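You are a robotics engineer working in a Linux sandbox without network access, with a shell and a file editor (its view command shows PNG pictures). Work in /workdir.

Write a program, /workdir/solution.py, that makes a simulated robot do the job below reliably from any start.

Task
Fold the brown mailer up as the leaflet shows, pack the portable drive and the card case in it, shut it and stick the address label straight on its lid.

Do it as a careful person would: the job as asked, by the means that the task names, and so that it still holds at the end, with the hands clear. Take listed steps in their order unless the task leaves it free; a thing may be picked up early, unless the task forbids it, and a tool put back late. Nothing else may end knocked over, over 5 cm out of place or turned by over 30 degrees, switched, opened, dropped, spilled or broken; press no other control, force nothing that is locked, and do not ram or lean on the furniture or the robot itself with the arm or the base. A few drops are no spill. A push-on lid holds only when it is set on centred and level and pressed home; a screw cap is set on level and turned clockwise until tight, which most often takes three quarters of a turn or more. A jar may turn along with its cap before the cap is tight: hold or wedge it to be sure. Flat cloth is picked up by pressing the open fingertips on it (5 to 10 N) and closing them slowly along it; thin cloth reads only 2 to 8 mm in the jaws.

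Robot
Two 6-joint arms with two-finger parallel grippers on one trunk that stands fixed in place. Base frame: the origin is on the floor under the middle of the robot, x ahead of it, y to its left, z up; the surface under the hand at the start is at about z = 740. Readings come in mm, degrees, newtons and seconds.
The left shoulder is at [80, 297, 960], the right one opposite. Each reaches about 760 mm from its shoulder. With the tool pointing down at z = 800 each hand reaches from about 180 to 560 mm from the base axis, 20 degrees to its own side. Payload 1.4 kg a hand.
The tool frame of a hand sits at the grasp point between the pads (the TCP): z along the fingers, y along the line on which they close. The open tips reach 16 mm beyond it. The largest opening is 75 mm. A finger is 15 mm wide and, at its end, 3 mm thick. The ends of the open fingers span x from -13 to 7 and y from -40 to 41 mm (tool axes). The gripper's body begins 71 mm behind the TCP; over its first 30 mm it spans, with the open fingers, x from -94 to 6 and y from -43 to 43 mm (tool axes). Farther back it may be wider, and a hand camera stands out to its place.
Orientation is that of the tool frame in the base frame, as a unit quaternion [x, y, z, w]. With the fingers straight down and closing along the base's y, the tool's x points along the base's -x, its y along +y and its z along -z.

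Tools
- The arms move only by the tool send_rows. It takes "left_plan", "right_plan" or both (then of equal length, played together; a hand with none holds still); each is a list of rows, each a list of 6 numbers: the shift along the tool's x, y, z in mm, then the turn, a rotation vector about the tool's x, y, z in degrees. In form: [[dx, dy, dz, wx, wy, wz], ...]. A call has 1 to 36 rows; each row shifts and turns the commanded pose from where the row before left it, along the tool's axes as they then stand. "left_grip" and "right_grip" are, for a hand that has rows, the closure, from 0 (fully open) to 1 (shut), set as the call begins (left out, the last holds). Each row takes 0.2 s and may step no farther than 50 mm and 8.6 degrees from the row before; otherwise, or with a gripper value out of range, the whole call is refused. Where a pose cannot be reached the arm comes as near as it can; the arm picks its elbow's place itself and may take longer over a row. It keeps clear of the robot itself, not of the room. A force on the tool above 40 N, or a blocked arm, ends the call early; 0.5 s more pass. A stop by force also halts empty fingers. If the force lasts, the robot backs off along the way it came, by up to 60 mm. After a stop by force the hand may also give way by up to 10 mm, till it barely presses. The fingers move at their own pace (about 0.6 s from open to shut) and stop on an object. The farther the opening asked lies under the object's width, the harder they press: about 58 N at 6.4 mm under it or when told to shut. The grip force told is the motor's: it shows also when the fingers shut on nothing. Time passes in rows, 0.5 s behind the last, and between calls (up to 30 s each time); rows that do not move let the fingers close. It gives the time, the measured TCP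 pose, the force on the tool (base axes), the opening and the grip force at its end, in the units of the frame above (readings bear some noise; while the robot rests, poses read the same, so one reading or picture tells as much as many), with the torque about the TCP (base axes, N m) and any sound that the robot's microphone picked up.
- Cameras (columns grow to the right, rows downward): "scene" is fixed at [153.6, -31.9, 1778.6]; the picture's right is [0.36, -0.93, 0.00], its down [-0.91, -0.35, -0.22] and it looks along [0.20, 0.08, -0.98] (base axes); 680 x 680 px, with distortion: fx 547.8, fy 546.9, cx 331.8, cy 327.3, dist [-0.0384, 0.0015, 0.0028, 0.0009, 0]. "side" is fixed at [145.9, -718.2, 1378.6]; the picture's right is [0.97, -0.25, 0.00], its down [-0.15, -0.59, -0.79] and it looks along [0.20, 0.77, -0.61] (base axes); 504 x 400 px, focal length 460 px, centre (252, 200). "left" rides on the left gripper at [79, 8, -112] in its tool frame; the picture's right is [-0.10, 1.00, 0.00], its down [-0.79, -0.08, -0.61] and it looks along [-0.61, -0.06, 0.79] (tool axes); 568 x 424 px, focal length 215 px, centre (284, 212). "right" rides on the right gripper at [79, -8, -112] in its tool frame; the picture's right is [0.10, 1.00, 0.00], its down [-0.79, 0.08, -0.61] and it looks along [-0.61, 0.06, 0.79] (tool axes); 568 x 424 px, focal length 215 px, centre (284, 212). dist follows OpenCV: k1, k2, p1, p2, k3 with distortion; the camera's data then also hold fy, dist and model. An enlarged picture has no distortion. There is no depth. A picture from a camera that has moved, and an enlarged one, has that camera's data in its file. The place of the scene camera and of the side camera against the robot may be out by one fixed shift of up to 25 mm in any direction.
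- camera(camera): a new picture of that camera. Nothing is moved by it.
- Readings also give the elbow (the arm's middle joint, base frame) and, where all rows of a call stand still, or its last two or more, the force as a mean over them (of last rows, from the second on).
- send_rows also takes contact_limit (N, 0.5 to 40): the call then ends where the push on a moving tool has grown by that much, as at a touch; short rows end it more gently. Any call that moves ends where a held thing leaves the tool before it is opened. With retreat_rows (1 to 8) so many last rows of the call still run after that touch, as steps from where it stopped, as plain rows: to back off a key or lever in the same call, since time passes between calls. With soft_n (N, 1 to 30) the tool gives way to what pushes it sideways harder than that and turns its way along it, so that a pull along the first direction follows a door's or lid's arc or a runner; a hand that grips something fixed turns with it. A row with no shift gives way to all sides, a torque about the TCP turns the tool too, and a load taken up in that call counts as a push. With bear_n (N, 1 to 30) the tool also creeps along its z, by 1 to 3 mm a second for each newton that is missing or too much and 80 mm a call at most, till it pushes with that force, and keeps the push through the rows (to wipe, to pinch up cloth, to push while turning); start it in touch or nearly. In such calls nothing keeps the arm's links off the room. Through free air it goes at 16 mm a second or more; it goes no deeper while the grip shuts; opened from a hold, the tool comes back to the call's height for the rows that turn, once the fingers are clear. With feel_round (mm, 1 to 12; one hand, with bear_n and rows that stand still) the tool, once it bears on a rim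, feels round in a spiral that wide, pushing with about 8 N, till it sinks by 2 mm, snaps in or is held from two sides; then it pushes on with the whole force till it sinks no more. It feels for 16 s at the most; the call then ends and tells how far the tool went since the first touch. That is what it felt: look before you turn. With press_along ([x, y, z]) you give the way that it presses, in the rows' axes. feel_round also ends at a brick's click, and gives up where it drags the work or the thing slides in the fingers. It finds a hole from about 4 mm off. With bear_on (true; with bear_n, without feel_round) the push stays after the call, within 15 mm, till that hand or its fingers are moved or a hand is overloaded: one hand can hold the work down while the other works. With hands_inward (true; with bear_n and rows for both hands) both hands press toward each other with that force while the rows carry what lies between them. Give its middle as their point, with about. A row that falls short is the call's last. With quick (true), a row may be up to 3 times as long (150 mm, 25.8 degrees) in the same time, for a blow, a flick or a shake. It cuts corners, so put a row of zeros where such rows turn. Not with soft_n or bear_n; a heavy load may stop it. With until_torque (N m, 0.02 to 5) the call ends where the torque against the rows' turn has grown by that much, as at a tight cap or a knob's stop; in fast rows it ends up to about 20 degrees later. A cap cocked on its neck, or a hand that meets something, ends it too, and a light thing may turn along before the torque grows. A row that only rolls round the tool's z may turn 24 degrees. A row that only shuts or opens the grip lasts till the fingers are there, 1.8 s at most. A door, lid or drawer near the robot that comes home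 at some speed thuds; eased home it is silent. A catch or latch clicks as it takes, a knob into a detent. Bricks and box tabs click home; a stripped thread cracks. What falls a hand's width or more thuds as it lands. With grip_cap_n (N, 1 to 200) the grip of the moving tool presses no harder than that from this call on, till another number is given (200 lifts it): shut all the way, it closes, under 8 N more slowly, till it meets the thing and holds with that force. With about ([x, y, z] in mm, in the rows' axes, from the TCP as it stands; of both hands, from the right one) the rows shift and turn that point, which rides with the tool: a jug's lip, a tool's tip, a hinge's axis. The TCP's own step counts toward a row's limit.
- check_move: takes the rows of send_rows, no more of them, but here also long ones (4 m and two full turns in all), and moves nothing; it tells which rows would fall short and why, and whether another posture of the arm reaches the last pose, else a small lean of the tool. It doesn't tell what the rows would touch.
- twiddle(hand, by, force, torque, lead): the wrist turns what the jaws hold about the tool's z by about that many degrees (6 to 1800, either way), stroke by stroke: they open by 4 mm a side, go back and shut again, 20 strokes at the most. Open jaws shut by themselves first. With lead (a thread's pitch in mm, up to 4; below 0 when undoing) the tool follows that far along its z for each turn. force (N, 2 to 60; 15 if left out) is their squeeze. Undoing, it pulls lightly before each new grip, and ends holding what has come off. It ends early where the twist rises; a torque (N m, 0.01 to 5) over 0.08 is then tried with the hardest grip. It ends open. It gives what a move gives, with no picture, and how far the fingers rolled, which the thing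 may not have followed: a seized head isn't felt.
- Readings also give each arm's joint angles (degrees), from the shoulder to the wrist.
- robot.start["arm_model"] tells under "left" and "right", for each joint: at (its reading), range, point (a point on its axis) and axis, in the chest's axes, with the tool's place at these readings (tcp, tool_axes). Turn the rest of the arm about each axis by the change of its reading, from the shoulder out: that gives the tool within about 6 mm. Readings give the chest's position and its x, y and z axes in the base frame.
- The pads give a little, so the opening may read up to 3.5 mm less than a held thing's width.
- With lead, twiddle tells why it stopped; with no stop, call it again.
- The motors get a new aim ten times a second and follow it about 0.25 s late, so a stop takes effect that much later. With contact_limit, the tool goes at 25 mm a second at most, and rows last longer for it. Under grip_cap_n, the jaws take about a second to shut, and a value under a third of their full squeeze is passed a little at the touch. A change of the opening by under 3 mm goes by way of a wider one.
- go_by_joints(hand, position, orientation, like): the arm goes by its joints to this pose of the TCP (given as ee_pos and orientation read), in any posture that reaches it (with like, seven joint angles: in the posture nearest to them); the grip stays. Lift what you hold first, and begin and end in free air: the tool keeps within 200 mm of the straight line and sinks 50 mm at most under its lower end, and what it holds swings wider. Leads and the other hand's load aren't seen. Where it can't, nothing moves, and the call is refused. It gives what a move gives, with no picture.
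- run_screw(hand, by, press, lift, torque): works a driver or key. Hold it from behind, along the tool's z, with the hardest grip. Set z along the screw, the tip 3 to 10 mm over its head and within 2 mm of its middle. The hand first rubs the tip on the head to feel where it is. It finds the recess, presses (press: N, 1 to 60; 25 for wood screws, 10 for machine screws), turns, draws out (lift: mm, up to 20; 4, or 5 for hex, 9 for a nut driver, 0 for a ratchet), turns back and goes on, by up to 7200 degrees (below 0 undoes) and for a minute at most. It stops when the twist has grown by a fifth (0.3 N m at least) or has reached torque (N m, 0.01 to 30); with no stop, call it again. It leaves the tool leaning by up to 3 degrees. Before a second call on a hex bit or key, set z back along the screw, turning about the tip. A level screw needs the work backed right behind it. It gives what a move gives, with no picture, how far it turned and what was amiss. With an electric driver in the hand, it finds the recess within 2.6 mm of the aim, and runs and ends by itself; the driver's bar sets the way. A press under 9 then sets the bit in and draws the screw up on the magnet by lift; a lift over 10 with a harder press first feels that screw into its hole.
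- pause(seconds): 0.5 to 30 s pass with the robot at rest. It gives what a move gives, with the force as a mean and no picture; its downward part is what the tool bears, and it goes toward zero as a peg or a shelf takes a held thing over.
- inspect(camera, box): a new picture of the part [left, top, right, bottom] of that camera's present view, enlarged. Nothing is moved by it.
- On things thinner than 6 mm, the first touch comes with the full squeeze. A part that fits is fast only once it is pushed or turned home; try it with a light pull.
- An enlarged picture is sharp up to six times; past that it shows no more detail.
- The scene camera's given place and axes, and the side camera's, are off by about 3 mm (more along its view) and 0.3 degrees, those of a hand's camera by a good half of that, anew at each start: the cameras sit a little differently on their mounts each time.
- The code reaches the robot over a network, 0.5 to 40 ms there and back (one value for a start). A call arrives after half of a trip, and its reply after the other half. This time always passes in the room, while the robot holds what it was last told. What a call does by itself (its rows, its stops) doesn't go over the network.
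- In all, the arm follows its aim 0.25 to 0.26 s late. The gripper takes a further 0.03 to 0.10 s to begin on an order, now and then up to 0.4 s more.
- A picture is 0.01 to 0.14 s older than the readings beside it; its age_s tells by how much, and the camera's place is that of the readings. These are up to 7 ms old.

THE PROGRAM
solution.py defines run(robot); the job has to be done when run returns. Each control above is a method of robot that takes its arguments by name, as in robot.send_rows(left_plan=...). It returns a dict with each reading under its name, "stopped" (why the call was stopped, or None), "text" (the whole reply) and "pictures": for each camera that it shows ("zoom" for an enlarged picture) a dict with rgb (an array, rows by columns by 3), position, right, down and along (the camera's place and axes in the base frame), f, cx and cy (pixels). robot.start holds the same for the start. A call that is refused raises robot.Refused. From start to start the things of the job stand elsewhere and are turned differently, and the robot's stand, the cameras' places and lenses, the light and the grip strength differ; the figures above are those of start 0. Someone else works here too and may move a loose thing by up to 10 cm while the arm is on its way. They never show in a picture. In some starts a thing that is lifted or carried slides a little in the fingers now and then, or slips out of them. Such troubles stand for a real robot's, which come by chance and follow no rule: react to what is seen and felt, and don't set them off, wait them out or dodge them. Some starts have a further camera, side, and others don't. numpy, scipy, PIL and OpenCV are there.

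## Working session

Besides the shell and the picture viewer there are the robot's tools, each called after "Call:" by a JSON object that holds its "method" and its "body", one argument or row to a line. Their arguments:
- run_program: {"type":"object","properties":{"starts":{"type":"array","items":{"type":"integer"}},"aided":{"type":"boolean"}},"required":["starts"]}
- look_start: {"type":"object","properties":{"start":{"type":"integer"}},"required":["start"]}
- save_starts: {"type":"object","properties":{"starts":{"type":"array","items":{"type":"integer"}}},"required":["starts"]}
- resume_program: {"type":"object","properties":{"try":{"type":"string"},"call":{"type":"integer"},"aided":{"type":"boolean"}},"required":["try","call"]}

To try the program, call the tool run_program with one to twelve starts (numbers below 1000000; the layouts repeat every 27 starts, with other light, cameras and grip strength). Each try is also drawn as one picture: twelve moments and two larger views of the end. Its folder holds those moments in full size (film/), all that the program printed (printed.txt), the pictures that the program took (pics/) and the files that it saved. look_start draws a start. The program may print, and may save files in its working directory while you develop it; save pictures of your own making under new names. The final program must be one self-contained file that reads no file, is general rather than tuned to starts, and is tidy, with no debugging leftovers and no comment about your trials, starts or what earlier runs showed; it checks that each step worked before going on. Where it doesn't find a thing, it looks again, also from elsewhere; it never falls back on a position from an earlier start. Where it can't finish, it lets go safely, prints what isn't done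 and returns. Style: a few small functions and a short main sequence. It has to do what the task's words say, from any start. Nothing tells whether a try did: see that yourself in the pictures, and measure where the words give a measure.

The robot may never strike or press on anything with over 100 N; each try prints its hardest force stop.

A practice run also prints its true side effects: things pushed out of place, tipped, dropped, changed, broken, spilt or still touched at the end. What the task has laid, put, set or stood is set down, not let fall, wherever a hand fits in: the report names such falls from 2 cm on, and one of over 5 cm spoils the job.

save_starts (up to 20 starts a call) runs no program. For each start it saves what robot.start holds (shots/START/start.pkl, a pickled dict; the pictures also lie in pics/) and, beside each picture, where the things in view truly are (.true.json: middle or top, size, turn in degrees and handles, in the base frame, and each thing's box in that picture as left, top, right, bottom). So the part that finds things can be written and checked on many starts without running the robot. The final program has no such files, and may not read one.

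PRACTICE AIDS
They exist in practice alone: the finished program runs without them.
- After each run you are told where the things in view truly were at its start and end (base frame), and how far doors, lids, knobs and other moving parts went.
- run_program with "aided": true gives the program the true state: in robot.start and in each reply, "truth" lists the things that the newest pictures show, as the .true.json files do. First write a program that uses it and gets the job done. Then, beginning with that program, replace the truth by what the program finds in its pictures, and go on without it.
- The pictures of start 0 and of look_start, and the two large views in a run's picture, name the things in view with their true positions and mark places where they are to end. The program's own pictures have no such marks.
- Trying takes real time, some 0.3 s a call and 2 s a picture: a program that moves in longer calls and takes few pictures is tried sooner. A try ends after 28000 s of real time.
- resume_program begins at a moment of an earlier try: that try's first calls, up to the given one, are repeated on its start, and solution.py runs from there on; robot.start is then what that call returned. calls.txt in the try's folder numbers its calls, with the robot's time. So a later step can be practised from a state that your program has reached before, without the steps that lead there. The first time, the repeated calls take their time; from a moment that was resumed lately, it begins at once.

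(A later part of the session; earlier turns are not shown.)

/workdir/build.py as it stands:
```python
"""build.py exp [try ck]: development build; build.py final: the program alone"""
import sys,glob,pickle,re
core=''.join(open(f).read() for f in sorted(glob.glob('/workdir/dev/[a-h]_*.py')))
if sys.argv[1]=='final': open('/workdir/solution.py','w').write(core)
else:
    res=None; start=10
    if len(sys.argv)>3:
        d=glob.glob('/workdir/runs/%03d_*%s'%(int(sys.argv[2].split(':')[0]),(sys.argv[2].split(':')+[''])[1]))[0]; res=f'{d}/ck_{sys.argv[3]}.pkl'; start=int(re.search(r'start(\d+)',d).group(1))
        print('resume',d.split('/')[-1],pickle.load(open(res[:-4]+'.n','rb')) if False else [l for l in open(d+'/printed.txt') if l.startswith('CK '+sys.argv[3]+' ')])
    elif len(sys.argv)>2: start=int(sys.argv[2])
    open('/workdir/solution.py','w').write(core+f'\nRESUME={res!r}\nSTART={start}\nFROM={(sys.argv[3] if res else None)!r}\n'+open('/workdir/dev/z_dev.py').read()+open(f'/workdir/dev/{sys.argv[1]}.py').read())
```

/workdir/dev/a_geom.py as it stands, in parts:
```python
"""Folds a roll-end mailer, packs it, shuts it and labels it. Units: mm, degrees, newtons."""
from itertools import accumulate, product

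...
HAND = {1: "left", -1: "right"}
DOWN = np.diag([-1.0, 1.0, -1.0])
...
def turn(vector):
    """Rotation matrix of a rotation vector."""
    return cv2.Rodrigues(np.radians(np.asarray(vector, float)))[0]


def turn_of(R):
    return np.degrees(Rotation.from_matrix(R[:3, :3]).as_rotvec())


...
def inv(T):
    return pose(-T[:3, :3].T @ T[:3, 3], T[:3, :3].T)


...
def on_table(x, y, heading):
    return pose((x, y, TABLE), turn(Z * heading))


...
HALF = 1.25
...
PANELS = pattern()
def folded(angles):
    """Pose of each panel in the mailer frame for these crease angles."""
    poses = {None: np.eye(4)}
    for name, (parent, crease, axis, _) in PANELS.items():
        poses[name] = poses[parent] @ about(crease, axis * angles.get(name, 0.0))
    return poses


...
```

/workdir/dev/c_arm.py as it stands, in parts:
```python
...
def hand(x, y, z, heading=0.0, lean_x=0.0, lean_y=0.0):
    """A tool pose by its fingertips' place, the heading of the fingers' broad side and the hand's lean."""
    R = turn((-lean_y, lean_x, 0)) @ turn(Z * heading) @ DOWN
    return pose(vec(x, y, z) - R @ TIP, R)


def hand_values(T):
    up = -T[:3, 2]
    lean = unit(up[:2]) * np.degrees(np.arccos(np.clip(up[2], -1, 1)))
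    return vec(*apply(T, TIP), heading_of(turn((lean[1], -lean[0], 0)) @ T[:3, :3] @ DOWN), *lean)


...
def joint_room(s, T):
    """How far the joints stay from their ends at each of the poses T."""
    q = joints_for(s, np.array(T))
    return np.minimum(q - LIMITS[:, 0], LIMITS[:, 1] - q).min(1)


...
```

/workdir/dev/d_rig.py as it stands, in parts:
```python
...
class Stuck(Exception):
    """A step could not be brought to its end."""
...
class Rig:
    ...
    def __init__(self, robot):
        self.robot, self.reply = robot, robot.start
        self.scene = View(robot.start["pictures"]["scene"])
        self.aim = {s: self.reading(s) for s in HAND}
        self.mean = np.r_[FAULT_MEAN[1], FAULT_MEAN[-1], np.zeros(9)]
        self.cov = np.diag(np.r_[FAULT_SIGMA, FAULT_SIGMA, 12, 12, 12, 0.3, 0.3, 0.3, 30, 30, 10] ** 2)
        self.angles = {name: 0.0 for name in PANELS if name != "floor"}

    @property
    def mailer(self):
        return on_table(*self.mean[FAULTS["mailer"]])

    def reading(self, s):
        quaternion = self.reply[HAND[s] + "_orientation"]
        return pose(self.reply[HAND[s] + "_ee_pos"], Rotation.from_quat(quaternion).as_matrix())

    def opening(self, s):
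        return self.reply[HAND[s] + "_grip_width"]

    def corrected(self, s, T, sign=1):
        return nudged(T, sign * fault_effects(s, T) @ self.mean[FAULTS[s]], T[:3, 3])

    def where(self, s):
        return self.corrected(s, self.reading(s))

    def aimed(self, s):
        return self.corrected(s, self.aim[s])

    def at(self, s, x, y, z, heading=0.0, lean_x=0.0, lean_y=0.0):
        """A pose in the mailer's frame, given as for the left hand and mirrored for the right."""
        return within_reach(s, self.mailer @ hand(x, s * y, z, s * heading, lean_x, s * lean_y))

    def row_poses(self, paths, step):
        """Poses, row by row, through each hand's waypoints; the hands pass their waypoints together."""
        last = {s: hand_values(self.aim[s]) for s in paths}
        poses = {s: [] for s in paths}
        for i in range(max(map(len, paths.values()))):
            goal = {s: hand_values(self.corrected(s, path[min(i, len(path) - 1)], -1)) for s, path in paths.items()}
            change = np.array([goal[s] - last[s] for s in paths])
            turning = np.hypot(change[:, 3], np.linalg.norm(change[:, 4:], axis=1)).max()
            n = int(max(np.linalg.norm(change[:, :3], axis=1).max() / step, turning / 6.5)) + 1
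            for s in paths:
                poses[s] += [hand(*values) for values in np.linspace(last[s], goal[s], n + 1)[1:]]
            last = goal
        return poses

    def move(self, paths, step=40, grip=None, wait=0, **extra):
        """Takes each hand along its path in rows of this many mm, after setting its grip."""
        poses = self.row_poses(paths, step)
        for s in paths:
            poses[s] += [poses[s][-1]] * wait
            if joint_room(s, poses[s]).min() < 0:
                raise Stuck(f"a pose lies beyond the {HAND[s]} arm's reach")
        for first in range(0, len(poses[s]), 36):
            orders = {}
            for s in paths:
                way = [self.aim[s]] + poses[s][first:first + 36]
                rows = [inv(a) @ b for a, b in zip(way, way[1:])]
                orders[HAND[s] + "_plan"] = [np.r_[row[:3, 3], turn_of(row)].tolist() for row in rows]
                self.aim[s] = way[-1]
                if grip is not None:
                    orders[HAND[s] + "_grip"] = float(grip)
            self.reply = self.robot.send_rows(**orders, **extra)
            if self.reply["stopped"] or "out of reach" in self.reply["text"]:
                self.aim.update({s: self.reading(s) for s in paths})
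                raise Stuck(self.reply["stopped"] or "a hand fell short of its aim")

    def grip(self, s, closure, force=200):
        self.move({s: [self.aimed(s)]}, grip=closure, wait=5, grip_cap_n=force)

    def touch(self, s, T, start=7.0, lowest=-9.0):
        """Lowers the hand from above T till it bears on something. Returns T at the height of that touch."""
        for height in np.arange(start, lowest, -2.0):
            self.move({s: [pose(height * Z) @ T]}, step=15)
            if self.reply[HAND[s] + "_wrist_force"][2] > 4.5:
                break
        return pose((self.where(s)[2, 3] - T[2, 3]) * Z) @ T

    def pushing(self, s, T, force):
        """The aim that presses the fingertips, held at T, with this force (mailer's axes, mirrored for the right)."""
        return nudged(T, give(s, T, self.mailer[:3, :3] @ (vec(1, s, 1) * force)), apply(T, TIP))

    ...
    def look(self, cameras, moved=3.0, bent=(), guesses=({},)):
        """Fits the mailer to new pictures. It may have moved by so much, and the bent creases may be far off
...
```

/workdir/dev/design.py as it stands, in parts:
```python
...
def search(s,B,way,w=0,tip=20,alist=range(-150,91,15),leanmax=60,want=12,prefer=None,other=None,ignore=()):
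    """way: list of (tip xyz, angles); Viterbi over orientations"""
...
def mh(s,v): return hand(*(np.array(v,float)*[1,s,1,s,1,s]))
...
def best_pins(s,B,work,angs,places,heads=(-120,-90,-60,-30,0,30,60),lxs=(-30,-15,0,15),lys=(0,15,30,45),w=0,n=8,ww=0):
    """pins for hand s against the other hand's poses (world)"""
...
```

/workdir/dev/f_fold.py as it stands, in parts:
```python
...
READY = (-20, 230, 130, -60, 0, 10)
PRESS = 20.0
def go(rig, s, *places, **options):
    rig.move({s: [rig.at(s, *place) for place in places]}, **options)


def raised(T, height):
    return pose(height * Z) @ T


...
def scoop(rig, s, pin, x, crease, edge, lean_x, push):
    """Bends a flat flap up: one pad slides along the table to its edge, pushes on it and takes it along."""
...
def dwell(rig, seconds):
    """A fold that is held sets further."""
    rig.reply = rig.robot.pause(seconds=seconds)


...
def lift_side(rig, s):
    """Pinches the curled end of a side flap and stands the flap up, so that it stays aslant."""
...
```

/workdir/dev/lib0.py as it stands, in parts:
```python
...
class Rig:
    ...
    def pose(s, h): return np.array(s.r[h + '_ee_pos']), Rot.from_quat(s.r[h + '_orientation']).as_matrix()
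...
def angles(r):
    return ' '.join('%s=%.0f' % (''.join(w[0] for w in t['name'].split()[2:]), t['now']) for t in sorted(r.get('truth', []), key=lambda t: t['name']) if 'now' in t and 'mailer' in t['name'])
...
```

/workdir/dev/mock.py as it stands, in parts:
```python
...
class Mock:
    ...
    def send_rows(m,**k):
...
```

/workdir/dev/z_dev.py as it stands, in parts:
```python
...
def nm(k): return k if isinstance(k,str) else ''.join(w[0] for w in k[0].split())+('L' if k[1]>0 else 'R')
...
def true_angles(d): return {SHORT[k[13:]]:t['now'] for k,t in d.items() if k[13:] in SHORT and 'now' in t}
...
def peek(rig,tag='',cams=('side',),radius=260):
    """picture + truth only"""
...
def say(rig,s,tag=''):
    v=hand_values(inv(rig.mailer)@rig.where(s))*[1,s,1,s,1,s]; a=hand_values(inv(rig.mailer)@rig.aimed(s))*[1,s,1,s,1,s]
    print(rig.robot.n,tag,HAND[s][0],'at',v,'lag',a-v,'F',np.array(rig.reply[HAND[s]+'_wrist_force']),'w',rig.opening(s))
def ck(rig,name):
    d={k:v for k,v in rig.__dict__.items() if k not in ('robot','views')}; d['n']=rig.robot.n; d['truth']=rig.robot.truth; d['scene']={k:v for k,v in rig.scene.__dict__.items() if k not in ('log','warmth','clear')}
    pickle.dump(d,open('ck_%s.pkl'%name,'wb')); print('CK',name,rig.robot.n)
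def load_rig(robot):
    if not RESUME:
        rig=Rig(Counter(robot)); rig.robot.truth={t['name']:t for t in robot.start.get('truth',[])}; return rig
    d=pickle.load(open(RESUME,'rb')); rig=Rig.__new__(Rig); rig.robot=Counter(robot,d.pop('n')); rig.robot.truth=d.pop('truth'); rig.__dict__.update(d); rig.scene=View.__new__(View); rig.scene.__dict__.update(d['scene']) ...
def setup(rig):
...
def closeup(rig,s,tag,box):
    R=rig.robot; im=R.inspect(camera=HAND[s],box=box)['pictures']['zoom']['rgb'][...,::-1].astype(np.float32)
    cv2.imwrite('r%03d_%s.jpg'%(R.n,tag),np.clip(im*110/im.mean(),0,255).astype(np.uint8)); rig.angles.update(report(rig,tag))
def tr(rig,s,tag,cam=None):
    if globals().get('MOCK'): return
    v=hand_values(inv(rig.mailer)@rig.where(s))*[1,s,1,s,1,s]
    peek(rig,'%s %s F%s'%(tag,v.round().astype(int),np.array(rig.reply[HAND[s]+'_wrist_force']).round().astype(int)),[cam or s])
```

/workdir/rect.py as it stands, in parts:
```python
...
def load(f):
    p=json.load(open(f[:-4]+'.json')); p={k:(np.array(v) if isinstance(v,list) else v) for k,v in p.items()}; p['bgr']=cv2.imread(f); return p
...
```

View /workdir/m.png

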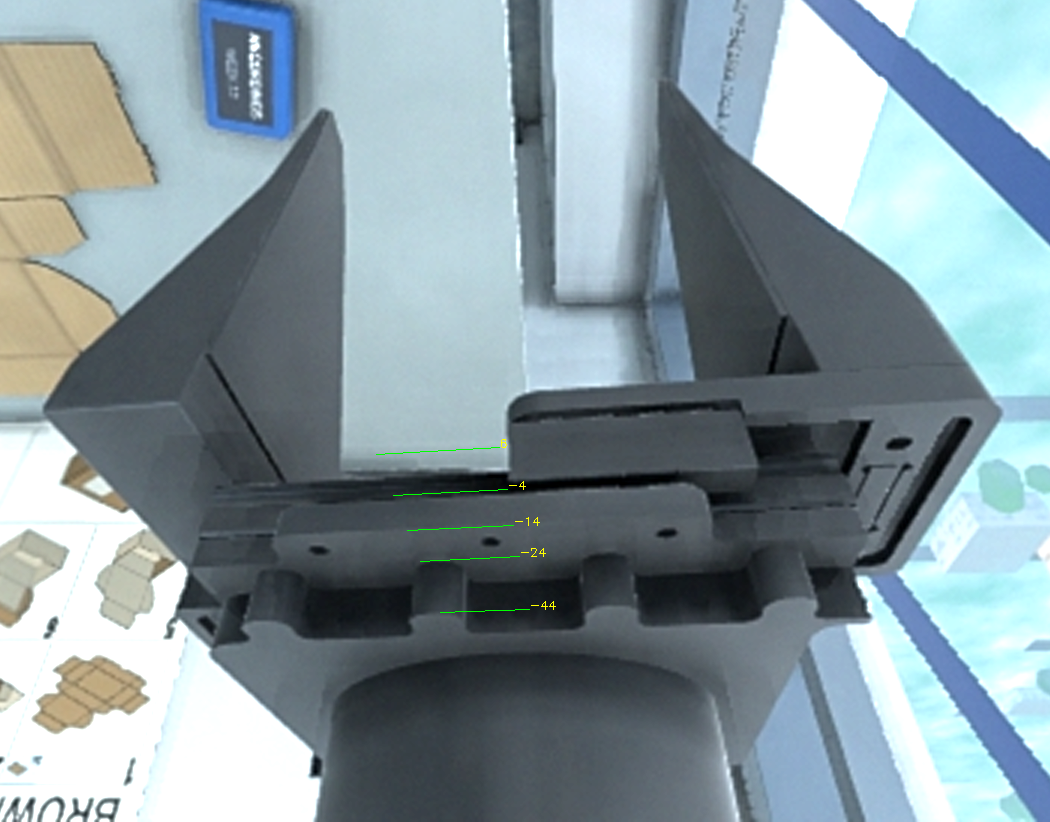

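```bash
cd /workdir; cat > dev/y3.py <<'E'
ROLL=((69,80,31,46,3),(67,70,22,42,4),(68,62,16,39,5),(71,54,11,35,6),(74,46,7,30,6),(80,38,3,23,4),(87,34,0,15,2))
def run(robot):
    rig=load_rig(robot); s=1
    def finger(y,z,lean,w,f=0,lx=-47,u=25): return rig.pushing(s,rig.at(s,u,y,z,0,lx,lean)@pose((0,s*w/2,0)),(0,f/5,-f))
    rig.move({s:[finger(60,92,30,62,0,-40,5)]},step=5); tr(rig,s,'leant')
    for i,a in enumerate(ROLL):
        rig.move({s:[finger(*a,lx=-42-i,u=10)]},step=5,grip=1-a[3]/75,grip_cap_n=200); tr(rig,s,str(a[:2]),s)
        if rig.reply[HAND[s]+'_wrist_force'][2]>22: ck(rig,'jam'); return
    rig.grip(s,1-11/75); tr(rig,s,'w%.1f'%rig.opening(s)); ck(rig,'narrow')
    for z in range(31,0,-3):
        rig.move({s:[finger(89.5,z,0,11,0,-48,10)]},step=3); tr(rig,s,'z%d'%z)
        if rig.reply[HAND[s]+'_wrist_force'][2]>28: break
    ck(rig,'pressed'); peek(rig,'end',['sidez'])
    rig.grip(s,0.6); rig.move({s:[rig.aimed(s)@pose((0,0,-90))]})
    peek(rig,'end',['sidez',s])
E
python3 build.py y3 59 four; python3 dev/mock.py
```

```text
resume 059_start10 ['CK four 183\n']
CK narrow 192
CK pressed 203
mock ok: 22 s, 22 calls
```

Call:
{"method": "resume_program", "body": {
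  "try": "059_start10",
  "call": 183,
  "aided": true
}}

```text
start 10: the program crashed; ended at 409 s after 13 calls; force stops 0; side effects: rp box is still touched; rp box left side is still touched; rp box left inner is still touched; rp box right front ear is still touched; picture: runs/060_start10/film.png
truly, at the start (base frame, mm): brown mailer middle [397.0, -44.0, 741.0], turned -90.0 degrees; portable drive middle [362.0, 283.0, 749.0], turned -15.0 degrees; brown mailer inside top [401.0, -44.0, 743.0], turned -90.0 degrees; card case middle [584.0, 210.0, 748.0], turned 147.0 degrees; address label middle [527.0, -394.0, 815.0], turned -88.0 degrees; brown mailer right front ear middle [304.0, -166.0, 741.0], turned to -0.0 degrees (shut 90.0, open 0.0); brown mailer front wall middle [304.0, -44.0, 741.0], turned to 0.0 degrees (shut 90.0, open 0.0); brown mailer right outer wall middle [396.0, -174.0, 741.0], turned to 0.0 degrees (shut 90.0, open 0.0); brown mailer right wall top middle [396.0, -209.0, 741.0], turned to 0.0 degrees (shut 90.0, open 0.0); brown mailer right inner wall middle [395.0, -243.0, 741.0], turned to 0.0 degrees (shut 90.0, open 0.0); brown mailer right back ear middle [488.0, -167.0, 741.0], turned to 0.0 degrees (shut 90.0, open 0.0); brown mailer back wall middle [490.0, -45.0, 741.0], turned to -0.0 degrees (shut 90.0, open 0.0); brown mailer left front ear middle [306.0, 79.0, 741.0], turned to -0.0 degrees (shut 90.0, open 0.0); brown mailer left outer wall middle [397.0, 86.0, 741.0], turned to 0.0 degrees (shut 90.0, open 0.0); brown mailer left wall top middle [397.0, 121.0, 741.0], turned to 0.0 degrees (shut 90.0, open 0.0); brown mailer right lid wing middle [581.0, -156.0, 741.0], turned to 0.0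 degrees (shut 90.0, open 0.0)
truly, at the end (base frame, mm): brown mailer middle [414.0, -56.0, 741.0], turned -94.0 degrees; portable drive middle [362.0, 283.0, 749.0], turned -15.0 degrees; brown mailer inside top [418.0, -57.0, 743.0], turned -94.0 degrees; card case middle [584.0, 210.0, 748.0], turned 147.0 degrees; address label middle [527.0, -394.0, 815.0], turned -88.0 degrees; brown mailer left inner wall middle [419.0, 22.0, 782.0], turned to 98.2 degrees (shut 90.0, open 0.0); brown mailer left wall top middle [421.0, 40.0, 807.0], turned to 52.4 degrees (shut 90.0, open 0.0); brown mailer left outer wall middle [421.0, 42.0, 773.0], turned to 88.8 degrees (shut 90.0, open 0.0); brown mailer left front ear middle [382.0, 41.0, 775.0], turned to 89.3 degrees (shut 90.0, open 0.0); brown mailer right front ear middle [367.0, -157.0, 775.0], turned to 72.1 degrees (shut 90.0, open 0.0); brown mailer right back ear middle [447.0, -159.0, 776.0], turned to 79.9 degrees (shut 90.0, open 0.0); brown mailer front wall middle [348.0, -52.0, 772.0], turned to 81.6 degrees (shut 90.0, open 0.0); brown mailer right outer wall middle [405.0, -186.0, 742.0], turned to 0.2 degrees (shut 90.0, open 0.0); brown mailer back wall middle [481.0, -61.0, 773.0], turned to 79.9 degrees (shut 90.0, open 0.0); brown mailer left lid wing middle [496.0, 49.0, 864.0], turned to 3.0 degrees (shut 90.0, open 0.0); brown mailer right wall top middle [403.0, -221.0, 742.0], turned to -0.4 degrees (shut 90.0, open 0.0)
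truly, parts that move: brown mailer right front ear turns from 90 (shut) to 0 (open) degrees: -0 at the start, -0 to 79.9 on the way, 72.1 at the end; brown mailer front wall turns from 90 (shut) to 0 (open) degrees: 0 at the start, 0 to 81.6 on the way, 81.6 at the end; brown mailer right outer wall turns from 90 (shut) to 0 (open) degrees: 0 at the start, 0 to 0.2 on the way, 0.2 at the end; brown mailer right wall top turns from 90 (shut) to 0 (open) degrees: 0 at the start, -0.4 to 0 on the way, -0.4 at the end; brown mailer right inner wall turns from 90 (shut) to 0 (open) degrees: 0 at the start, 0 to 0.4 on the way, 0.4 at the end; brown mailer right back ear turns from 90 (shut) to 0 (open) degrees: 0 at the start, 0 to 80 on the way, 79.9 at the end; brown mailer back wall turns from 90 (shut) to 0 (open) degrees: -0 at the start, -0 to 79.9 on the way, 79.9 at the end; brown mailer left front ear turns from 90 (shut) to 0 (open) degrees: -0 at the start, -0 to 95.7 on the way, 89.3 at the end
185 leant [  6  87  75  -1 -39  30] F[0 2 2]  box 411 -58 -3 err -2 -1 1 tL=28
187 (69, 80) [ 11  88  69   0 -42  31] F[0 0 4]  box 411 -58 -3 err -2 -1 1 feL=90 beL=91 tL=31 iL=48
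189 (67, 70) [ 11  87  62   0 -43  22] F[0 1 4]  box 411 -58 -3 err -2 -1 1 tL=47
191 (68, 62) [ 10  88  55   0 -44  16] F[-1  1  4]  box 411 -58 -3 err -2 -1 1 tL=52 iL=65
193 (71, 54) [  9  89  48   0 -45  11] F[0 0 4]  box 411 -58 -3 err -2 -1 1 beL=91 tL=60 iL=73
195 (74, 46) [  8  88  43   0 -46   7] F[0 0 4]  box 411 -58 -3 err -2 -1 1 beL=89 tL=58 iL=84
  TXT 196 stopped in row 1 (left hand): the held thing left the tool; the commanded pose is now the measured one
Traceback (most recent call last):
  File "solution.py", line 782, in run
    rig.move({s:[finger(*a,lx=-42-i,u=10)]},step=5,grip=1-a[3]/75,grip_cap_n=200); tr(rig,s,str(a[:2]),s)
    ~~~~~~~~^^^^^^^^^^^^^^^^^^^^^^^^^^^^^^^^^^^^^^^^^^^^^^^^^^^^^^^^^^^^^^^^^^^^^
  File "solution.py", line 482, in move
    raise Stuck(self.reply["stopped"] or "a hand fell short of its aim")
<run_path>.Stuck: stopped in row 1 (left hand): the held thing left the tool; the commanded pose is now the measured one
```

```bash
cd /workdir; cat > dev/y3.py <<'E'
ROLL=((170,88,30,62),(120,112,30,62),(84,108,30,62),(77,96,30,62),(78,85,30,50,4),(80,77,30,40,7),(79,66,28,32,8),(78,55,20,28,7),(79,44,12,25,6),(83,36,5,19,4),(88,32,0,13,2))
def mv(rig,*a,**k):
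    for _ in range(3):
        try: return rig.move(*a,**k)
        except Stuck as e:
            if 'left the tool' not in str(e): raise
def run(robot):
    rig=load_rig(robot); s=1
    def finger(y,z,lean,w,f=0,lx=-45,u=10): return rig.pushing(s,rig.at(s,u,y,z,0,lx,lean)@pose((0,s*w/2,0)),(0,f/8,-f))
    T=finger(195,80,30,62,lx=-30)
    rig.move({s:[raised(pose(rig.mailer[:3,1]*15*s)@T,70),T]},grip=1-62/75,grip_cap_n=200)
    rig.move({s:[finger(*a,lx=-30-4*i) for i,a in enumerate(ROLL[:4])]},step=10); tr(rig,s,'4')
    for i,a in enumerate(ROLL[4:]):
        mv(rig,{s:[finger(*a)]},step=4,grip=1-a[3]/75,grip_cap_n=200); tr(rig,s,str(a[:2]),s)
        if rig.reply[HAND[s]+'_wrist_force'][2]>22: ck(rig,'jam'); return
    mv(rig,{s:[rig.aimed(s)]},grip=1-10/75,wait=4); tr(rig,s,'w%.1f'%rig.opening(s)); ck(rig,'narrow')
    for z in range(29,0,-3):
        mv(rig,{s:[finger(90,z,0,10,0,-48,10)]},step=3); tr(rig,s,'z%d'%z)
        if rig.reply[HAND[s]+'_wrist_force'][2]>28: break
    ck(rig,'pressed'); peek(rig,'end',['sidez'])
    rig.grip(s,0.6); rig.move({s:[rig.aimed(s)@pose((0,0,-90))]})
    peek(rig,'end',['sidez',s])
E
python3 build.py y3 59 raised; python3 dev/mock.py
```

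```text
resume 059_start10 ['CK raised 180\n']
CK narrow 190
CK pressed 200
mock ok: 26 s, 22 calls
```

Call:
{"method": "resume_program", "body": {
  "try": "059_start10",
  "call": 180,
  "aided": true
}}

```text
start 10: the program ran to its end; ended at 425 s after 43 calls; force stops 0; side effects: rp box is still touched; rp box left side is still touched; rp box left inner is still touched; rp box right front ear is still touched; picture: runs/061_start10/film.png
truly, at the start (base frame, mm): brown mailer middle [397.0, -44.0, 741.0], turned -90.0 degrees; portable drive middle [362.0, 283.0, 749.0], turned -15.0 degrees; brown mailer inside top [401.0, -44.0, 743.0], turned -90.0 degrees; card case middle [584.0, 210.0, 748.0], turned 147.0 degrees; address label middle [527.0, -394.0, 815.0], turned -88.0 degrees; brown mailer right front ear middle [304.0, -166.0, 741.0], turned to -0.0 degrees (shut 90.0, open 0.0); brown mailer front wall middle [304.0, -44.0, 741.0], turned to 0.0 degrees (shut 90.0, open 0.0); brown mailer right outer wall middle [396.0, -174.0, 741.0], turned to 0.0 degrees (shut 90.0, open 0.0); brown mailer right wall top middle [396.0, -209.0, 741.0], turned to 0.0 degrees (shut 90.0, open 0.0); brown mailer right inner wall middle [395.0, -243.0, 741.0], turned to 0.0 degrees (shut 90.0, open 0.0); brown mailer right back ear middle [488.0, -167.0, 741.0], turned to 0.0 degrees (shut 90.0, open 0.0); brown mailer back wall middle [490.0, -45.0, 741.0], turned to -0.0 degrees (shut 90.0, open 0.0); brown mailer left front ear middle [306.0, 79.0, 741.0], turned to -0.0 degrees (shut 90.0, open 0.0); brown mailer left outer wall middle [397.0, 86.0, 741.0], turned to 0.0 degrees (shut 90.0, open 0.0); brown mailer left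 wall top middle [397.0, 121.0, 741.0], turned to 0.0 degrees (shut 90.0, open 0.0); brown mailer right lid wing middle [581.0, -156.0, 741.0], turned to 0.0 degrees (shut 90.0, open 0.0)
truly, at the end (base frame, mm): brown mailer middle [409.0, -54.0, 741.0], turned -91.0 degrees; portable drive middle [362.0, 283.0, 749.0], turned -15.0 degrees; brown mailer inside top [413.0, -54.0, 743.0], turned -91.0 degrees; card case middle [584.0, 210.0, 748.0], turned 147.0 degrees; address label middle [527.0, -394.0, 815.0], turned -88.0 degrees; brown mailer left front ear middle [372.0, 43.0, 775.0], turned to 88.4 degrees (shut 90.0, open 0.0); brown mailer left wall top middle [410.0, 49.0, 807.0], turned to 45.1 degrees (shut 90.0, open 0.0); brown mailer right front ear middle [368.0, -157.0, 775.0], turned to 71.2 degrees (shut 90.0, open 0.0); brown mailer left inner wall middle [410.0, 20.0, 793.0], turned to 82.0 degrees (shut 90.0, open 0.0); brown mailer right back ear middle [446.0, -154.0, 775.0], turned to 79.8 degrees (shut 90.0, open 0.0); brown mailer left outer wall middle [410.0, 48.0, 773.0], turned to 83.9 degrees (shut 90.0, open 0.0); brown mailer right outer wall middle [407.0, -184.0, 742.0], turned to 0.2 degrees (shut 90.0, open 0.0); brown mailer front wall middle [343.0, -53.0, 772.0], turned to 82.7 degrees (shut 90.0, open 0.0); brown mailer back wall middle [474.0, -55.0, 773.0], turned to 82.7 degrees (shut 90.0, open 0.0); brown mailer left back ear middle [448.0, 41.0, 775.0], turned to 88.4 degrees (shut 90.0, open 0.0); brown mailer right wall top middle [406.0, -219.0, 742.0], turned to -0.4 degrees (shut 90.0, open 0.0)
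truly, parts that move: brown mailer right front ear turns from 90 (shut) to 0 (open) degrees: -0 at the start, -0 to 79.9 on the way, 71.2 at the end; brown mailer front wall turns from 90 (shut) to 0 (open) degrees: 0 at the start, 0 to 83.5 on the way, 82.7 at the end; brown mailer right outer wall turns from 90 (shut) to 0 (open) degrees: 0 at the start, 0 to 0.2 on the way, 0.2 at the end; brown mailer right wall top turns from 90 (shut) to 0 (open) degrees: 0 at the start, -0.4 to 0 on the way, -0.4 at the end; brown mailer right inner wall turns from 90 (shut) to 0 (open) degrees: 0 at the start, 0 to 0.4 on the way, 0.4 at the end; brown mailer right back ear turns from 90 (shut) to 0 (open) degrees: 0 at the start, 0 to 80 on the way, 79.8 at the end; brown mailer back wall turns from 90 (shut) to 0 (open) degrees: -0 at the start, -0 to 83.5 on the way, 82.7 at the end; brown mailer left front ear turns from 90 (shut) to 0 (open) degrees: -0 at the start, -0 to 96.5 on the way, 88.4 at the end
183 4 [ 16 102  83  -1 -42  31] F[-1  1  3]  box 411 -58 -3 err -2 -1 1 feL=90 beL=90 oL=90 tL=12 iL=34
185 (78, 85) [ 16  98  77   0 -46  31] F[1 0 3]  box 411 -58 -3 err -2 -1 1 tL=15 iL=44
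187 (80, 77) [ 14 100  67   0 -45  29] F[0 2 6]  box 411 -58 -3 err -2 -1 1 feL=92 beL=92 tL=29 iL=51
189 (79, 66) [ 14  96  58   0 -46  27] F[-1  2  8]  box 411 -58 -3 err -2 -1 1 beL=96 tL=64
191 (78, 55) [ 15  89  53   1 -47  20] F[-1 -1  6]  box 411 -58 -3 err -2 -1 1 feL=96 iL=62
193 (79, 44) [ 16  90  45   1 -47  12] F[0 0 4]  box 411 -58 -3 err -2 -1 1 feL=93 beL=93 tL=60 iL=86
  TXT 194 stopped in row 2 (left hand): the held thing left the tool; the commanded pose is now the measured one
196 (83, 36) [  9  93  33   0 -44   6] F[ 1 -2  2]  box 411 -58 -3 err -2 -1 -0 feL=90 beL=89 tL=56 iL=109
198 (88, 32) [  9  95  31   0 -45   1] F[0 1 0]  box 411 -58 -3 err -2 -1 -0 iL=120
200 w9.0 [  9  96  30   0 -44   0] F[0 1 1]  box 411 -58 -3 err -2 -1 -0 tL=58 iL=121
CK narrow 200
202 z29 [  9  96  29   0 -48   0] F[0 0 3]  box 411 -58 -3 err -2 -1 1 
204 z26 [ 10  96  29   0 -48   0] F[-3  2  6]  box 411 -58 -3 err -3 -1 1 
206 z23 [ 11  96  26   0 -49   0] F[-3  1  6]  box 411 -58 -3 err -3 -1 1 
208 z20 [ 12  96  24   0 -49   0] F[-2  1  7]  box 411 -58 -3 err -3 -1 1 
210 z17 [ 13  96  22   0 -49   0] F[-3  2  7]  box 411 -58 -3 err -3 -1 1 
212 z14 [ 13  95  20   0 -49   0] F[-6  5 14]  box 411 -58 -3 err -3 -1 1 
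214 z11 [ 14  96  19   0 -49  -1] F[-8  6 20]  box 411 -58 -3 err -3 0 1 tL=64 iL=116
216 z8 [ 15  96  19   0 -50  -1] F[-8  5 27]  box 411 -58 -3 err -4 0 1 tL=68 iL=112
218 z5 [ 16  96  18   0 -50  -1] F[-10   8  30]  box 411 -58 -3 err -4 0 1 tL=72 iL=108
CK pressed 218
219 end  box 411 -58 -3 err -4 0 1 
223 end  box 411 -58 -3 err 2 -4 -2 feL=88 beL=88 oL=84 tL=45 iL=82
```

```bash
cd /workdir; cat > dev/y4.py <<'E'
def mv(rig,*a,**k):
    for _ in range(3):
        try: return rig.move(*a,**k)
        except Stuck as e:
            if 'left the tool' not in str(e): raise
def exact(rig,tag):
    peek(rig,tag,[1,-1]); t=true_angles(rig.robot.truth)
    print('   ',' '.join('%s=%.1f'%(nm(k),t[k]) for k in ('front','back',('front ear',1),('back ear',1),('outer',1),('top',1),('inner',1))),'F',rig.reply['left_wrist_force'],'w',rig.opening(1),rig.reply['left_finger_force'])
def run(robot):
    rig=load_rig(robot); s=1
    def finger(y,z,lean,w,f=0,lx=-45,u=10): return rig.pushing(s,rig.at(s,u,y,z,0,lx,lean)@pose((0,s*w/2,0)),(0,f/8,-f))
    exact(rig,'start'); closeup(rig,-1,'in',[0,0,400,300])
    mv(rig,{s:[rig.aimed(s)]},grip=1-13/75,wait=4); exact(rig,'w13')
    dwell(rig,10); exact(rig,'dwelt')
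    mv(rig,{s:[raised(rig.aimed(s),-2)]},wait=2); exact(rig,'deeper')
    dwell(rig,20); exact(rig,'dwelt')
    mv(rig,{s:[rig.aimed(s)]},grip=1-10/75,wait=4); exact(rig,'w10'); closeup(rig,-1,'in',[0,0,400,300])
    mv(rig,{s:[raised(rig.aimed(s),18)]},step=5); exact(rig,'up')
    rig.grip(s,0.6); exact(rig,'open')
E
python3 build.py y4 61 pressed
```

```text
resume 061_start10 ['CK pressed 218\n']
```

Call:
{"method": "resume_program", "body": {
  "try": "061_start10",
  "call": 218,
  "aided": true
}}

```text
start 10: the program ran to its end; ended at 461 s after 25 calls; force stops 0; side effects: rp box is still touched; rp box right front ear is still touched; rp box left roll is still touched; picture: runs/062_start10/film.png
truly, at the start (base frame, mm): brown mailer middle [397.0, -44.0, 741.0], turned -90.0 degrees; portable drive middle [362.0, 283.0, 749.0], turned -15.0 degrees; brown mailer inside top [401.0, -44.0, 743.0], turned -90.0 degrees; card case middle [584.0, 210.0, 748.0], turned 147.0 degrees; address label middle [527.0, -394.0, 815.0], turned -88.0 degrees; brown mailer right front ear middle [304.0, -166.0, 741.0], turned to -0.0 degrees (shut 90.0, open 0.0); brown mailer front wall middle [304.0, -44.0, 741.0], turned to 0.0 degrees (shut 90.0, open 0.0); brown mailer right outer wall middle [396.0, -174.0, 741.0], turned to 0.0 degrees (shut 90.0, open 0.0); brown mailer right wall top middle [396.0, -209.0, 741.0], turned to 0.0 degrees (shut 90.0, open 0.0); brown mailer right inner wall middle [395.0, -243.0, 741.0], turned to 0.0 degrees (shut 90.0, open 0.0); brown mailer right back ear middle [488.0, -167.0, 741.0], turned to 0.0 degrees (shut 90.0, open 0.0); brown mailer back wall middle [490.0, -45.0, 741.0],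 turned to -0.0 degrees (shut 90.0, open 0.0); brown mailer left front ear middle [306.0, 79.0, 741.0], turned to -0.0 degrees (shut 90.0, open 0.0); brown mailer left outer wall middle [397.0, 86.0, 741.0], turned to 0.0 degrees (shut 90.0, open 0.0); brown mailer left wall top middle [397.0, 121.0, 741.0], turned to 0.0 degrees (shut 90.0, open 0.0); brown mailer right lid wing middle [581.0, -156.0, 741.0], turned to 0.0 degrees (shut 90.0, open 0.0)
truly, at the end (base frame, mm): brown mailer middle [414.0, -58.0, 741.0], turned -93.0 degrees; portable drive middle [362.0, 283.0, 749.0], turned -15.0 degrees; brown mailer inside top [418.0, -58.0, 743.0], turned -93.0 degrees; card case middle [584.0, 210.0, 748.0], turned 147.0 degrees; address label middle [527.0, -394.0, 815.0], turned -88.0 degrees; brown mailer left inner wall middle [419.0, 33.0, 774.0], turned to 90.9 degrees (shut 90.0, open 0.0); brown mailer left outer wall middle [420.0, 40.0, 773.0], turned to 89.5 degrees (shut 90.0, open 0.0); brown mailer left front ear middle [383.0, 39.0, 774.0], turned to 89.5 degrees (shut 90.0, open 0.0); brown mailer left wall top middle [419.0, 37.0, 805.0], turned to 88.4 degrees (shut 90.0, open 0.0); brown mailer right front ear middle [370.0, -159.0, 774.0], turned to 71.2 degrees (shut 90.0, open 0.0); brown mailer right back ear middle [446.0, -160.0, 774.0], turned to 79.9 degrees (shut 90.0, open 0.0); brown mailer front wall middle [350.0, -54.0, 773.0], turned to 84.6 degrees (shut 90.0, open 0.0); brown mailer right outer wall middle [407.0, -188.0, 742.0], turned to 0.1 degrees (shut 90.0, open 0.0); brown mailer back wall middle [478.0, -62.0, 773.0], turned to 84.6 degrees (shut 90.0, open 0.0); brown mailer right wall top middle [405.0, -223.0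, 742.0], turned to -0.4 degrees (shut 90.0, open 0.0); brown mailer left lid wing middle [484.0, 49.0, 865.0], turned to 3.0 degrees (shut 90.0, open 0.0)
truly, parts that move: brown mailer right front ear turns from 90 (shut) to 0 (open) degrees: -0 at the start, -0 to 72.1 on the way, 71.2 at the end; brown mailer front wall turns from 90 (shut) to 0 (open) degrees: 0 at the start, 0 to 84.6 on the way, 84.6 at the end; brown mailer right outer wall turns from 90 (shut) to 0 (open) degrees: 0 at the start, 0 to 0.1 on the way, 0.1 at the end; brown mailer right wall top turns from 90 (shut) to 0 (open) degrees: 0 at the start, -0.4 to 0 on the way, -0.4 at the end; brown mailer right inner wall turns from 90 (shut) to 0 (open) degrees: 0 at the start, 0 to 0 on the way, 0 at the end; brown mailer right back ear turns from 90 (shut) to 0 (open) degrees: 0 at the start, 0 to 80 on the way, 79.9 at the end; brown mailer back wall turns from 90 (shut) to 0 (open) degrees: -0 at the start, -0 to 84.6 on the way, 84.6 at the end; brown mailer left front ear turns from 90 (shut) to 0 (open) degrees: -0 at the start, -0 to 96.5 on the way, 89.5 at the end
220 start  box 411 -58 -3 err -4 0 1 
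    front=83.2 back=83.2 feL=90.0 beL=90.0 oL=90.4 tL=72.1 iL=108.0 F [-10.5, 7.6, 30.2] w 9.4 6.2
221 in  box 411 -58 -3 err -4 0 1 
  TXT 222 heard: click, click
224 w13  box 411 -58 -3 err -5 1 2 tL=80 iL=100
    front=83.8 back=83.8 feL=90.0 beL=90.0 oL=90.4 tL=79.6 iL=99.6 F [-9.8, 3.0, 24.7] w 13.6 1.2
227 dwelt  box 411 -58 -3 err -5 1 2 tL=84 iL=96
    front=84.2 back=84.2 feL=90.0 beL=90.0 oL=90.4 tL=84.0 iL=96.4 F [-6.5, 3.6, 21.3] w 13.6 1.6
230 deeper  box 411 -58 -3 err -5 1 2 tL=88 iL=92
    front=84.3 back=84.3 feL=90.0 beL=90.0 oL=90.4 tL=88.1 iL=92.3 F [-8.1, 2.9, 24.5] w 13.6 1.8
233 dwelt  box 411 -58 -3 err -6 2 3 
    front=84.5 back=84.5 feL=90.0 beL=90.0 oL=90.4 tL=89.5 iL=90.8 F [-4.9, 3.9, 21.2] w 13.6 1.7
236 w10  box 411 -58 -3 err -6 2 3 
    front=84.6 back=84.6 feL=90.1 beL=90.1 oL=90.4 tL=89.8 iL=90.6 F [-7.5, 6.6, 24.2] w 10.4 5.9
237 in  box 411 -58 -3 err -6 2 3 
240 up  box 411 -58 -3 err -3 0 -0 
    front=84.6 back=84.6 feL=89.5 beL=89.5 oL=89.6 tL=89.6 iL=90.8 F [2.3, -1.1, -0.7] w 9.3 1.8
243 open  box 411 -58 -3 err -3 0 -0 
    front=84.6 back=84.6 feL=89.5 beL=89.5 oL=89.5 tL=88.4 iL=90.9 F [-0.1, -0.5, 0.6] w 29.9 0.0
```

```bash
cd /workdir
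cat > t.py <<'E'
exec(open('dev/design.py').read())
B=on_table(410,-58,0); s=-1
ROLL=((120,112,30,62),(84,108,30,62),(77,96,30,62),(78,85,30,50),(79,66,28,32),(79,44,12,25),(88,32,0,13),(88,18,0,13))
work=[B@mh(s,(10,y,z,0,-45,l))@pose((0,s*w/2,0)) for y,z,l,w in ROLL]
def pinch(outer, rolled):
    T = folded({("outer", s): outer, ("top", s): rolled / 2, ("inner", s): rolled / 2})["inner", s]
    return B @ T @ pose((0, 218 * s, HALF), turn(Z * 20 * s) @ turn(-X * 90 * s) @ DOWN)
work+=[pinch(85,12),pinch(97,10)]
ang={'front':84,'back':84,'lid':7,**{(n,k):a for k in (1,-1) for n,a in (('front ear',85),('back ear',85))},('outer',1):90,('top',1):90,('inner',1):90}
best_pins(1,B,work,[ang],[(u,v,3) for u in (-10,10,25) for v in (25,35,45,55)],heads=(-20,0,20),lxs=(-35,-25,-15),lys=(5,12,20),ww=45,n=10)
E
python3 t.py
```

```text
(4, 4, 9, 'iL', 31, (10, 25, 3), 0, -35, 5)
(3, 3, 13, 'tL', 30, (-10, 25, 3), 0, -25, 5)
(3, 3, 9, 'tL', 30, (-10, 35, 3), 0, -25, 5)
(2, 2, 11, 'iL', 33, (10, 35, 3), -20, -35, 5)
(2, 2, 10, 'front', 31, (-10, 45, 3), -20, -25, 5)
(2, 2, 9, 'tL', 32, (-10, 25, 3), -20, -25, 12)
(1, 1, 14, 'front', 33, (10, 25, 3), -20, -35, 5)
(1, 1, 12, 'front', 31, (-10, 25, 3), -20, -25, 5)
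(1, 1, 10, 'front', 31, (-10, 35, 3), -20, -25, 5)
```

```bash
cd /workdir; sed -n '1,3p' runs/061_start10/calls.txt | cut -c1-300; python3 - <<'E'
import pickle
for r,n in (('059','raised'),('061','narrow')):
    d=pickle.load(open(f'/workdir/runs/{r}_start10/ck_{n}.pkl','rb')); print(d['reply']['right_wrist_force'],d['reply']['right_ee_pos'],d['aim'][-1][:3,3]); 
print(d['reply']['text']); print(d['reply'].keys())
E
```

```text
1 2.6 s send_rows
2 2.6 s inspect
3 4.6 s send_rows
[-2.4, -2.7, 23.5] [398.2, -113.2, 751.3] [ 370.01797819 -137.36184152  728.11137943]
[-1.0, -0.9, 4.3] [402.5, -110.1, 754.9] [ 370.01797819 -137.36184152  728.11137943]
time_s: 413.6
left_ee_pos: [413.6, 28.3, 789.5]
left_orientation: [0.041, 0.92, -0.027, 0.39]
left_wrist_force: [-0.3, 0.9, 0.9]
left_mean force: [-0.25, 0.34, 1.88]
left_wrist_torque: [-0.03, -0.11, 0.06]
left_grip_width: 9.0
left_finger_force: 10.6
left_joint angles: [44.5, 31.8, 0.0, 121.0, -12.1, 116.2, 29.8]
left_elbow: [173.5, 190.4, 1185.6]
right_ee_pos: [402.5, -110.1, 754.9]
right_orientation: [0.027, 0.947, 0.217, 0.236]
right_wrist_force: [-1.0, -0.9, 4.3]
right_mean force: [-0.45, -0.29, 2.89]
right_wrist_torque: [-0.04, 0.03, 0.01]
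right_grip_width: 0.0
right_finger_force: 45.5
right_joint angles: [21.0, 31.5, 0.0, 132.3, -19.4, 78.0, 28.0]
right_elbow: [209.9, -241.0, 1184.6]
left joints allow a turn about the tool's z of: [150.0, -90.0]
chest position: [0.2, -0.2, 960.0]
chest axes: [[1.0, 0.0, 0.0001], [0.0, 1.0, 0.0], [-0.0001, 0.0, 1.0]]
dict_keys(['stopped', 'text', 'time_s', 'left_ee_pos', 'left_orientation', 'left_wrist_force', 'left_mean force', 'left_wrist_torque', 'left_grip_width', 'left_finger_force', 'left_joint angles', 'left_elbow', 'right_ee_pos', 'right_orientation', 'right_wrist_force', 'right_mean force', 'right_wrist_torque', 'right_grip_width', 'right_finger_force', 'right_joint angles', 'right_elbow', "left joints allow a turn about the tool's z of", 'chest position', 'chest axes', 'truth', 'pictures'])
```

```bash
cd /workdir; python3 - <<'E'
import re
p='dev/d_rig.py'; s=open(p).read()
a=s.index('    def row_poses(self'); b=s.index('    def grip(self')
s=s[:a]+'''    def row_poses(self, paths, step):
        """Poses, row by row, through each hand's waypoints; the hands pass their waypoints together."""
        last = {s: hand_values(self.aim[s]) for s in paths}
        poses = {s: [] for s in paths}
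        for i in range(max(map(len, paths.values()))):
            goal = {s: hand_values(path[min(i, len(path) - 1)]) for s, path in paths.items()}
            change = np.array([goal[s] - last[s] for s in paths])
            turning = np.hypot(change[:, 3], np.linalg.norm(change[:, 4:], axis=1)).max()
            n = int(max(np.linalg.norm(change[:, :3], axis=1).max() / step, turning / 6.5)) + 1
            for s in paths:
                poses[s] += [hand(*values) for values in np.linspace(last[s], goal[s], n + 1)[1:]]
            last = goal
        return poses

    def play(self, poses, **orders):
        """Sends one call's rows. Returns why they were stopped, if they were."""
        for s, path in poses.items():
            rows = [inv(a) @ b for a, b in zip([self.aim[s]] + path, path)]
            orders[HAND[s] + "_plan"] = [np.r_[row[:3, 3], turn_of(row)].tolist() for row in rows]
            self.aim[s] = path[-1]
        self.reply = self.robot.send_rows(**orders)
        self.clicks += self.reply["text"].count("click")
        if self.reply["stopped"] or "out of reach" in self.reply["text"]:
            self.aim = {s: self.reading(s) for s in HAND}
            return self.reply["stopped"] or "a hand fell short of its aim"

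    def move(self, paths, step=40, grip=None, wait=0, carrying=False, **orders):
        """Takes each hand along its path in rows of this many mm, after setting its grip."""
        poses = self.row_poses({s: [self.corrected(s, T, -1) for T in path] for s, path in paths.items()}, step)
        for s in paths:
            poses[s] += [poses[s][-1]] * wait
            if joint_room(s, poses[s]).min() < 0:
                raise Stuck(f"a pose lies beyond the {HAND[s]} arm's reach")
            if grip is not None:
                orders[HAND[s] + "_grip"] = float(grip)
        idle, slips = {s: [self.aim[s]] for s in HAND if s not in paths}, 0
        while any(poses.values()):
            stop = self.play({s: path[:36] for s, path in poses.items()}, **orders)
            if not stop:
                poses = {s: path[36:] for s, path in poses.items()}
            elif "left the tool" in stop and not carrying and slips < 3:
                row, slips = int(re.search(r"row (\\d+)|$", stop)[1] or 1), slips + 1
                poses = self.row_poses({**idle, **{s: path[min(row, len(path)) - 1:] for s, path in poses.items()}}, 12)
            else:
                raise Stuck(stop)

'''+s[b:]
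s=s.replace('''        self.angles = {name: 0.0 for name in PANELS if name != "floor"}
''','''        self.angles = {name: 0.0 for name in PANELS if name != "floor"}
        self.clicks = 0
''')
s=s.replace('''    def corrected(self''','''    def load(self, s):
        return self.reply[HAND[s] + "_wrist_force"][2]

    def corrected(self''')
s=s.replace('self.reply[HAND[s] + "_wrist_force"][2] > 4.5','self.load(s) > 4.5')
open(p,'w').write(s)
p='dev/a_geom.py'; s=open(p).read(); s=s.replace('from itertools','import re\nfrom itertools'); open(p,'w').write(s)
p='dev/z_dev.py'; s=open(p).read(); s=s.replace("rig.__dict__.update(d);","rig.clicks=0; rig.__dict__.update(d);"); open(p,'w').write(s)
open('dev/f_fold.py','a').write('''

ROLL = ((170, 88, 30, 0), (120, 112, 30, 0), (84, 108, 30, 0), (77, 96, 30, 0), (77, 85, 30, 4), (78, 76, 30, 6),
        (77, 66, 27, 7), (76, 55, 20, 7), (76, 44, 10, 5), (78, 37, 0, 3))


def straddle(rig, s, height, lean=-48):
    """The pose with one finger on each side of a side wall."""
    return rig.at(s, 10, 95, height, 0, lean, 0)


def roll_side(rig, s):
    """One finger rolls the flap over and down into the box; the jaws then close on the double wall."""
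    def finger(y, z, lean, force, back=-45):
        return rig.pushing(s, rig.at(s, 10, y, z, 0, back, lean) @ pose((0, 16 * s, 0)), (0, force / 8, -force))

    T = finger(195, 80, 30, 0, -30)
    rig.move({s: [raised(pose(rig.mailer[:3, 1] * 15 * s) @ T, 70), T]}, grip=1 - 32 / 75, grip_cap_n=200)
    rig.move({s: [finger(*stage, -30 - 4 * i) for i, stage in enumerate(ROLL[:4])]}, step=10)
    for stage in ROLL[4:]:
        rig.move({s: [finger(*stage)]}, step=4); tr(rig,s,str(stage))
        if rig.load(s) > 22:
            raise Stuck("an inner wall jams on the ears")
    rig.grip(s, 1 - 12 / 75); tr(rig,s,'closed')


def latch_side(rig, s):
    """The bar between the jaws presses the wall's top down till its tabs click into the floor."""
    clicks = rig.clicks
    for height in range(24, -8, -3):
        rig.move({s: [rig.pushing(s, straddle(rig, s, max(height, 19)), (0, 0, 1.3 * min(height - 19, 0)))]}, step=3); tr(rig,s,str(height))
        if rig.clicks > clicks or rig.load(s) > 27:
            break
    for opening in (15, 11, 15, 11):
        if rig.clicks < clicks + 2:
            rig.grip(s, 1 - opening / 75)
            dwell(rig, 4); tr(rig,s,'w%d'%opening)
    rig.move({s: [straddle(rig, s, 30)]}, step=6)
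    return rig.clicks > clicks


def hold_wall(rig, s):
    """Takes hold of a finished side wall and presses the box to the table."""
    T = straddle(rig, s, 32, -30)
    rig.move({s: [T]}, grip=0.6, step=10)
    rig.grip(s, 1, force=25)
    rig.move({s: [rig.pushing(s, T, -PRESS * Z)]}, step=12)
    return T


def leave_wall(rig, s, T):
    rig.move({s: [T]}, step=10)
    rig.grip(s, 0.6)
    rig.move({s: [raised(T, 100)]}, step=25)
''')
E
cat > dev/y5.py <<'E'
def run(robot):
    rig=load_rig(robot); s=-1
    rig.aim[-1]=rig.reading(-1); rig.move({-1:[raised(rig.where(-1),100)]},step=20); say(rig,-1,'free')
    go(rig,-1,READY); say(rig,-1,'ready')
    rig.move({1:[straddle(rig,1,30)]},step=6); rig.grip(1,0.6); rig.move({1:[raised(rig.aimed(1),100)]},step=20); go(rig,1,READY)
    rig.angles.update({(n,1):90 for n in ('outer','top','inner')}); rig.look([1,-1,'scene'],moved=6,bent=['front','back']); ck(rig,'left')
    rig.move({1:[straddle(rig,1,120,-30)]},grip=0.6); pin=hold_wall(rig,1); say(rig,1,'hold')
    rig.look([s,'scene'])
    for k in range(3):
        scoop(rig,s,pin,0,165,228.3,-20,13); tr(rig,s,'scooped')
        if globals().get('MOCK') or rig.angles['top',s]+rig.angles['inner',s]>14: break
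    else: return
    lift_side(rig,s)
    rig.look([s,'scene'],bent=[('outer',s),('top',s),('inner',s)],guesses=({('outer',s):45,('top',s):5,('inner',s):15},{})); ck(rig,'raised')
    if rig.angles['outer',s]<15: return
    roll_side(rig,s); print('latched',latch_side(rig,s))
    leave_wall(rig,s,straddle(rig,s,30)); leave_wall(rig,1,pin)
    for k in HAND: go(rig,k,READY)
    rig.look([1,-1,'scene'],moved=6,bent=['front','back'],guesses=({(n,s):90 for n in ('outer','top','inner','front ear','back ear')},)); ck(rig,'sides')
    peek(rig,'end',['sidez'])
E
python3 - <<'E'
import pickle,shutil
# a checkpoint for call 243 of run 062 is missing: redo it from 61 'pressed' with the opening eased
s=open('/workdir/dev/y5.py').read()
s=s.replace("    rig.aim[-1]=rig.reading(-1);","    rig.aim[-1]=rig.reading(-1); rig.grip(1,1-13/75); dwell(rig,5); print('clicks',rig.clicks)\n   ")
open('/workdir/dev/y5.py','w').write(s)
E
python3 build.py y5 61 pressed; python3 dev/mock.py
```

```text
resume 061_start10 ['CK pressed 218\n']
clicks 0
CK left 226
  NEAR move 491 {'hands': 5}
CK raised 242
latched False
CK sides 279
mock ok: 121 s, 56 calls
```

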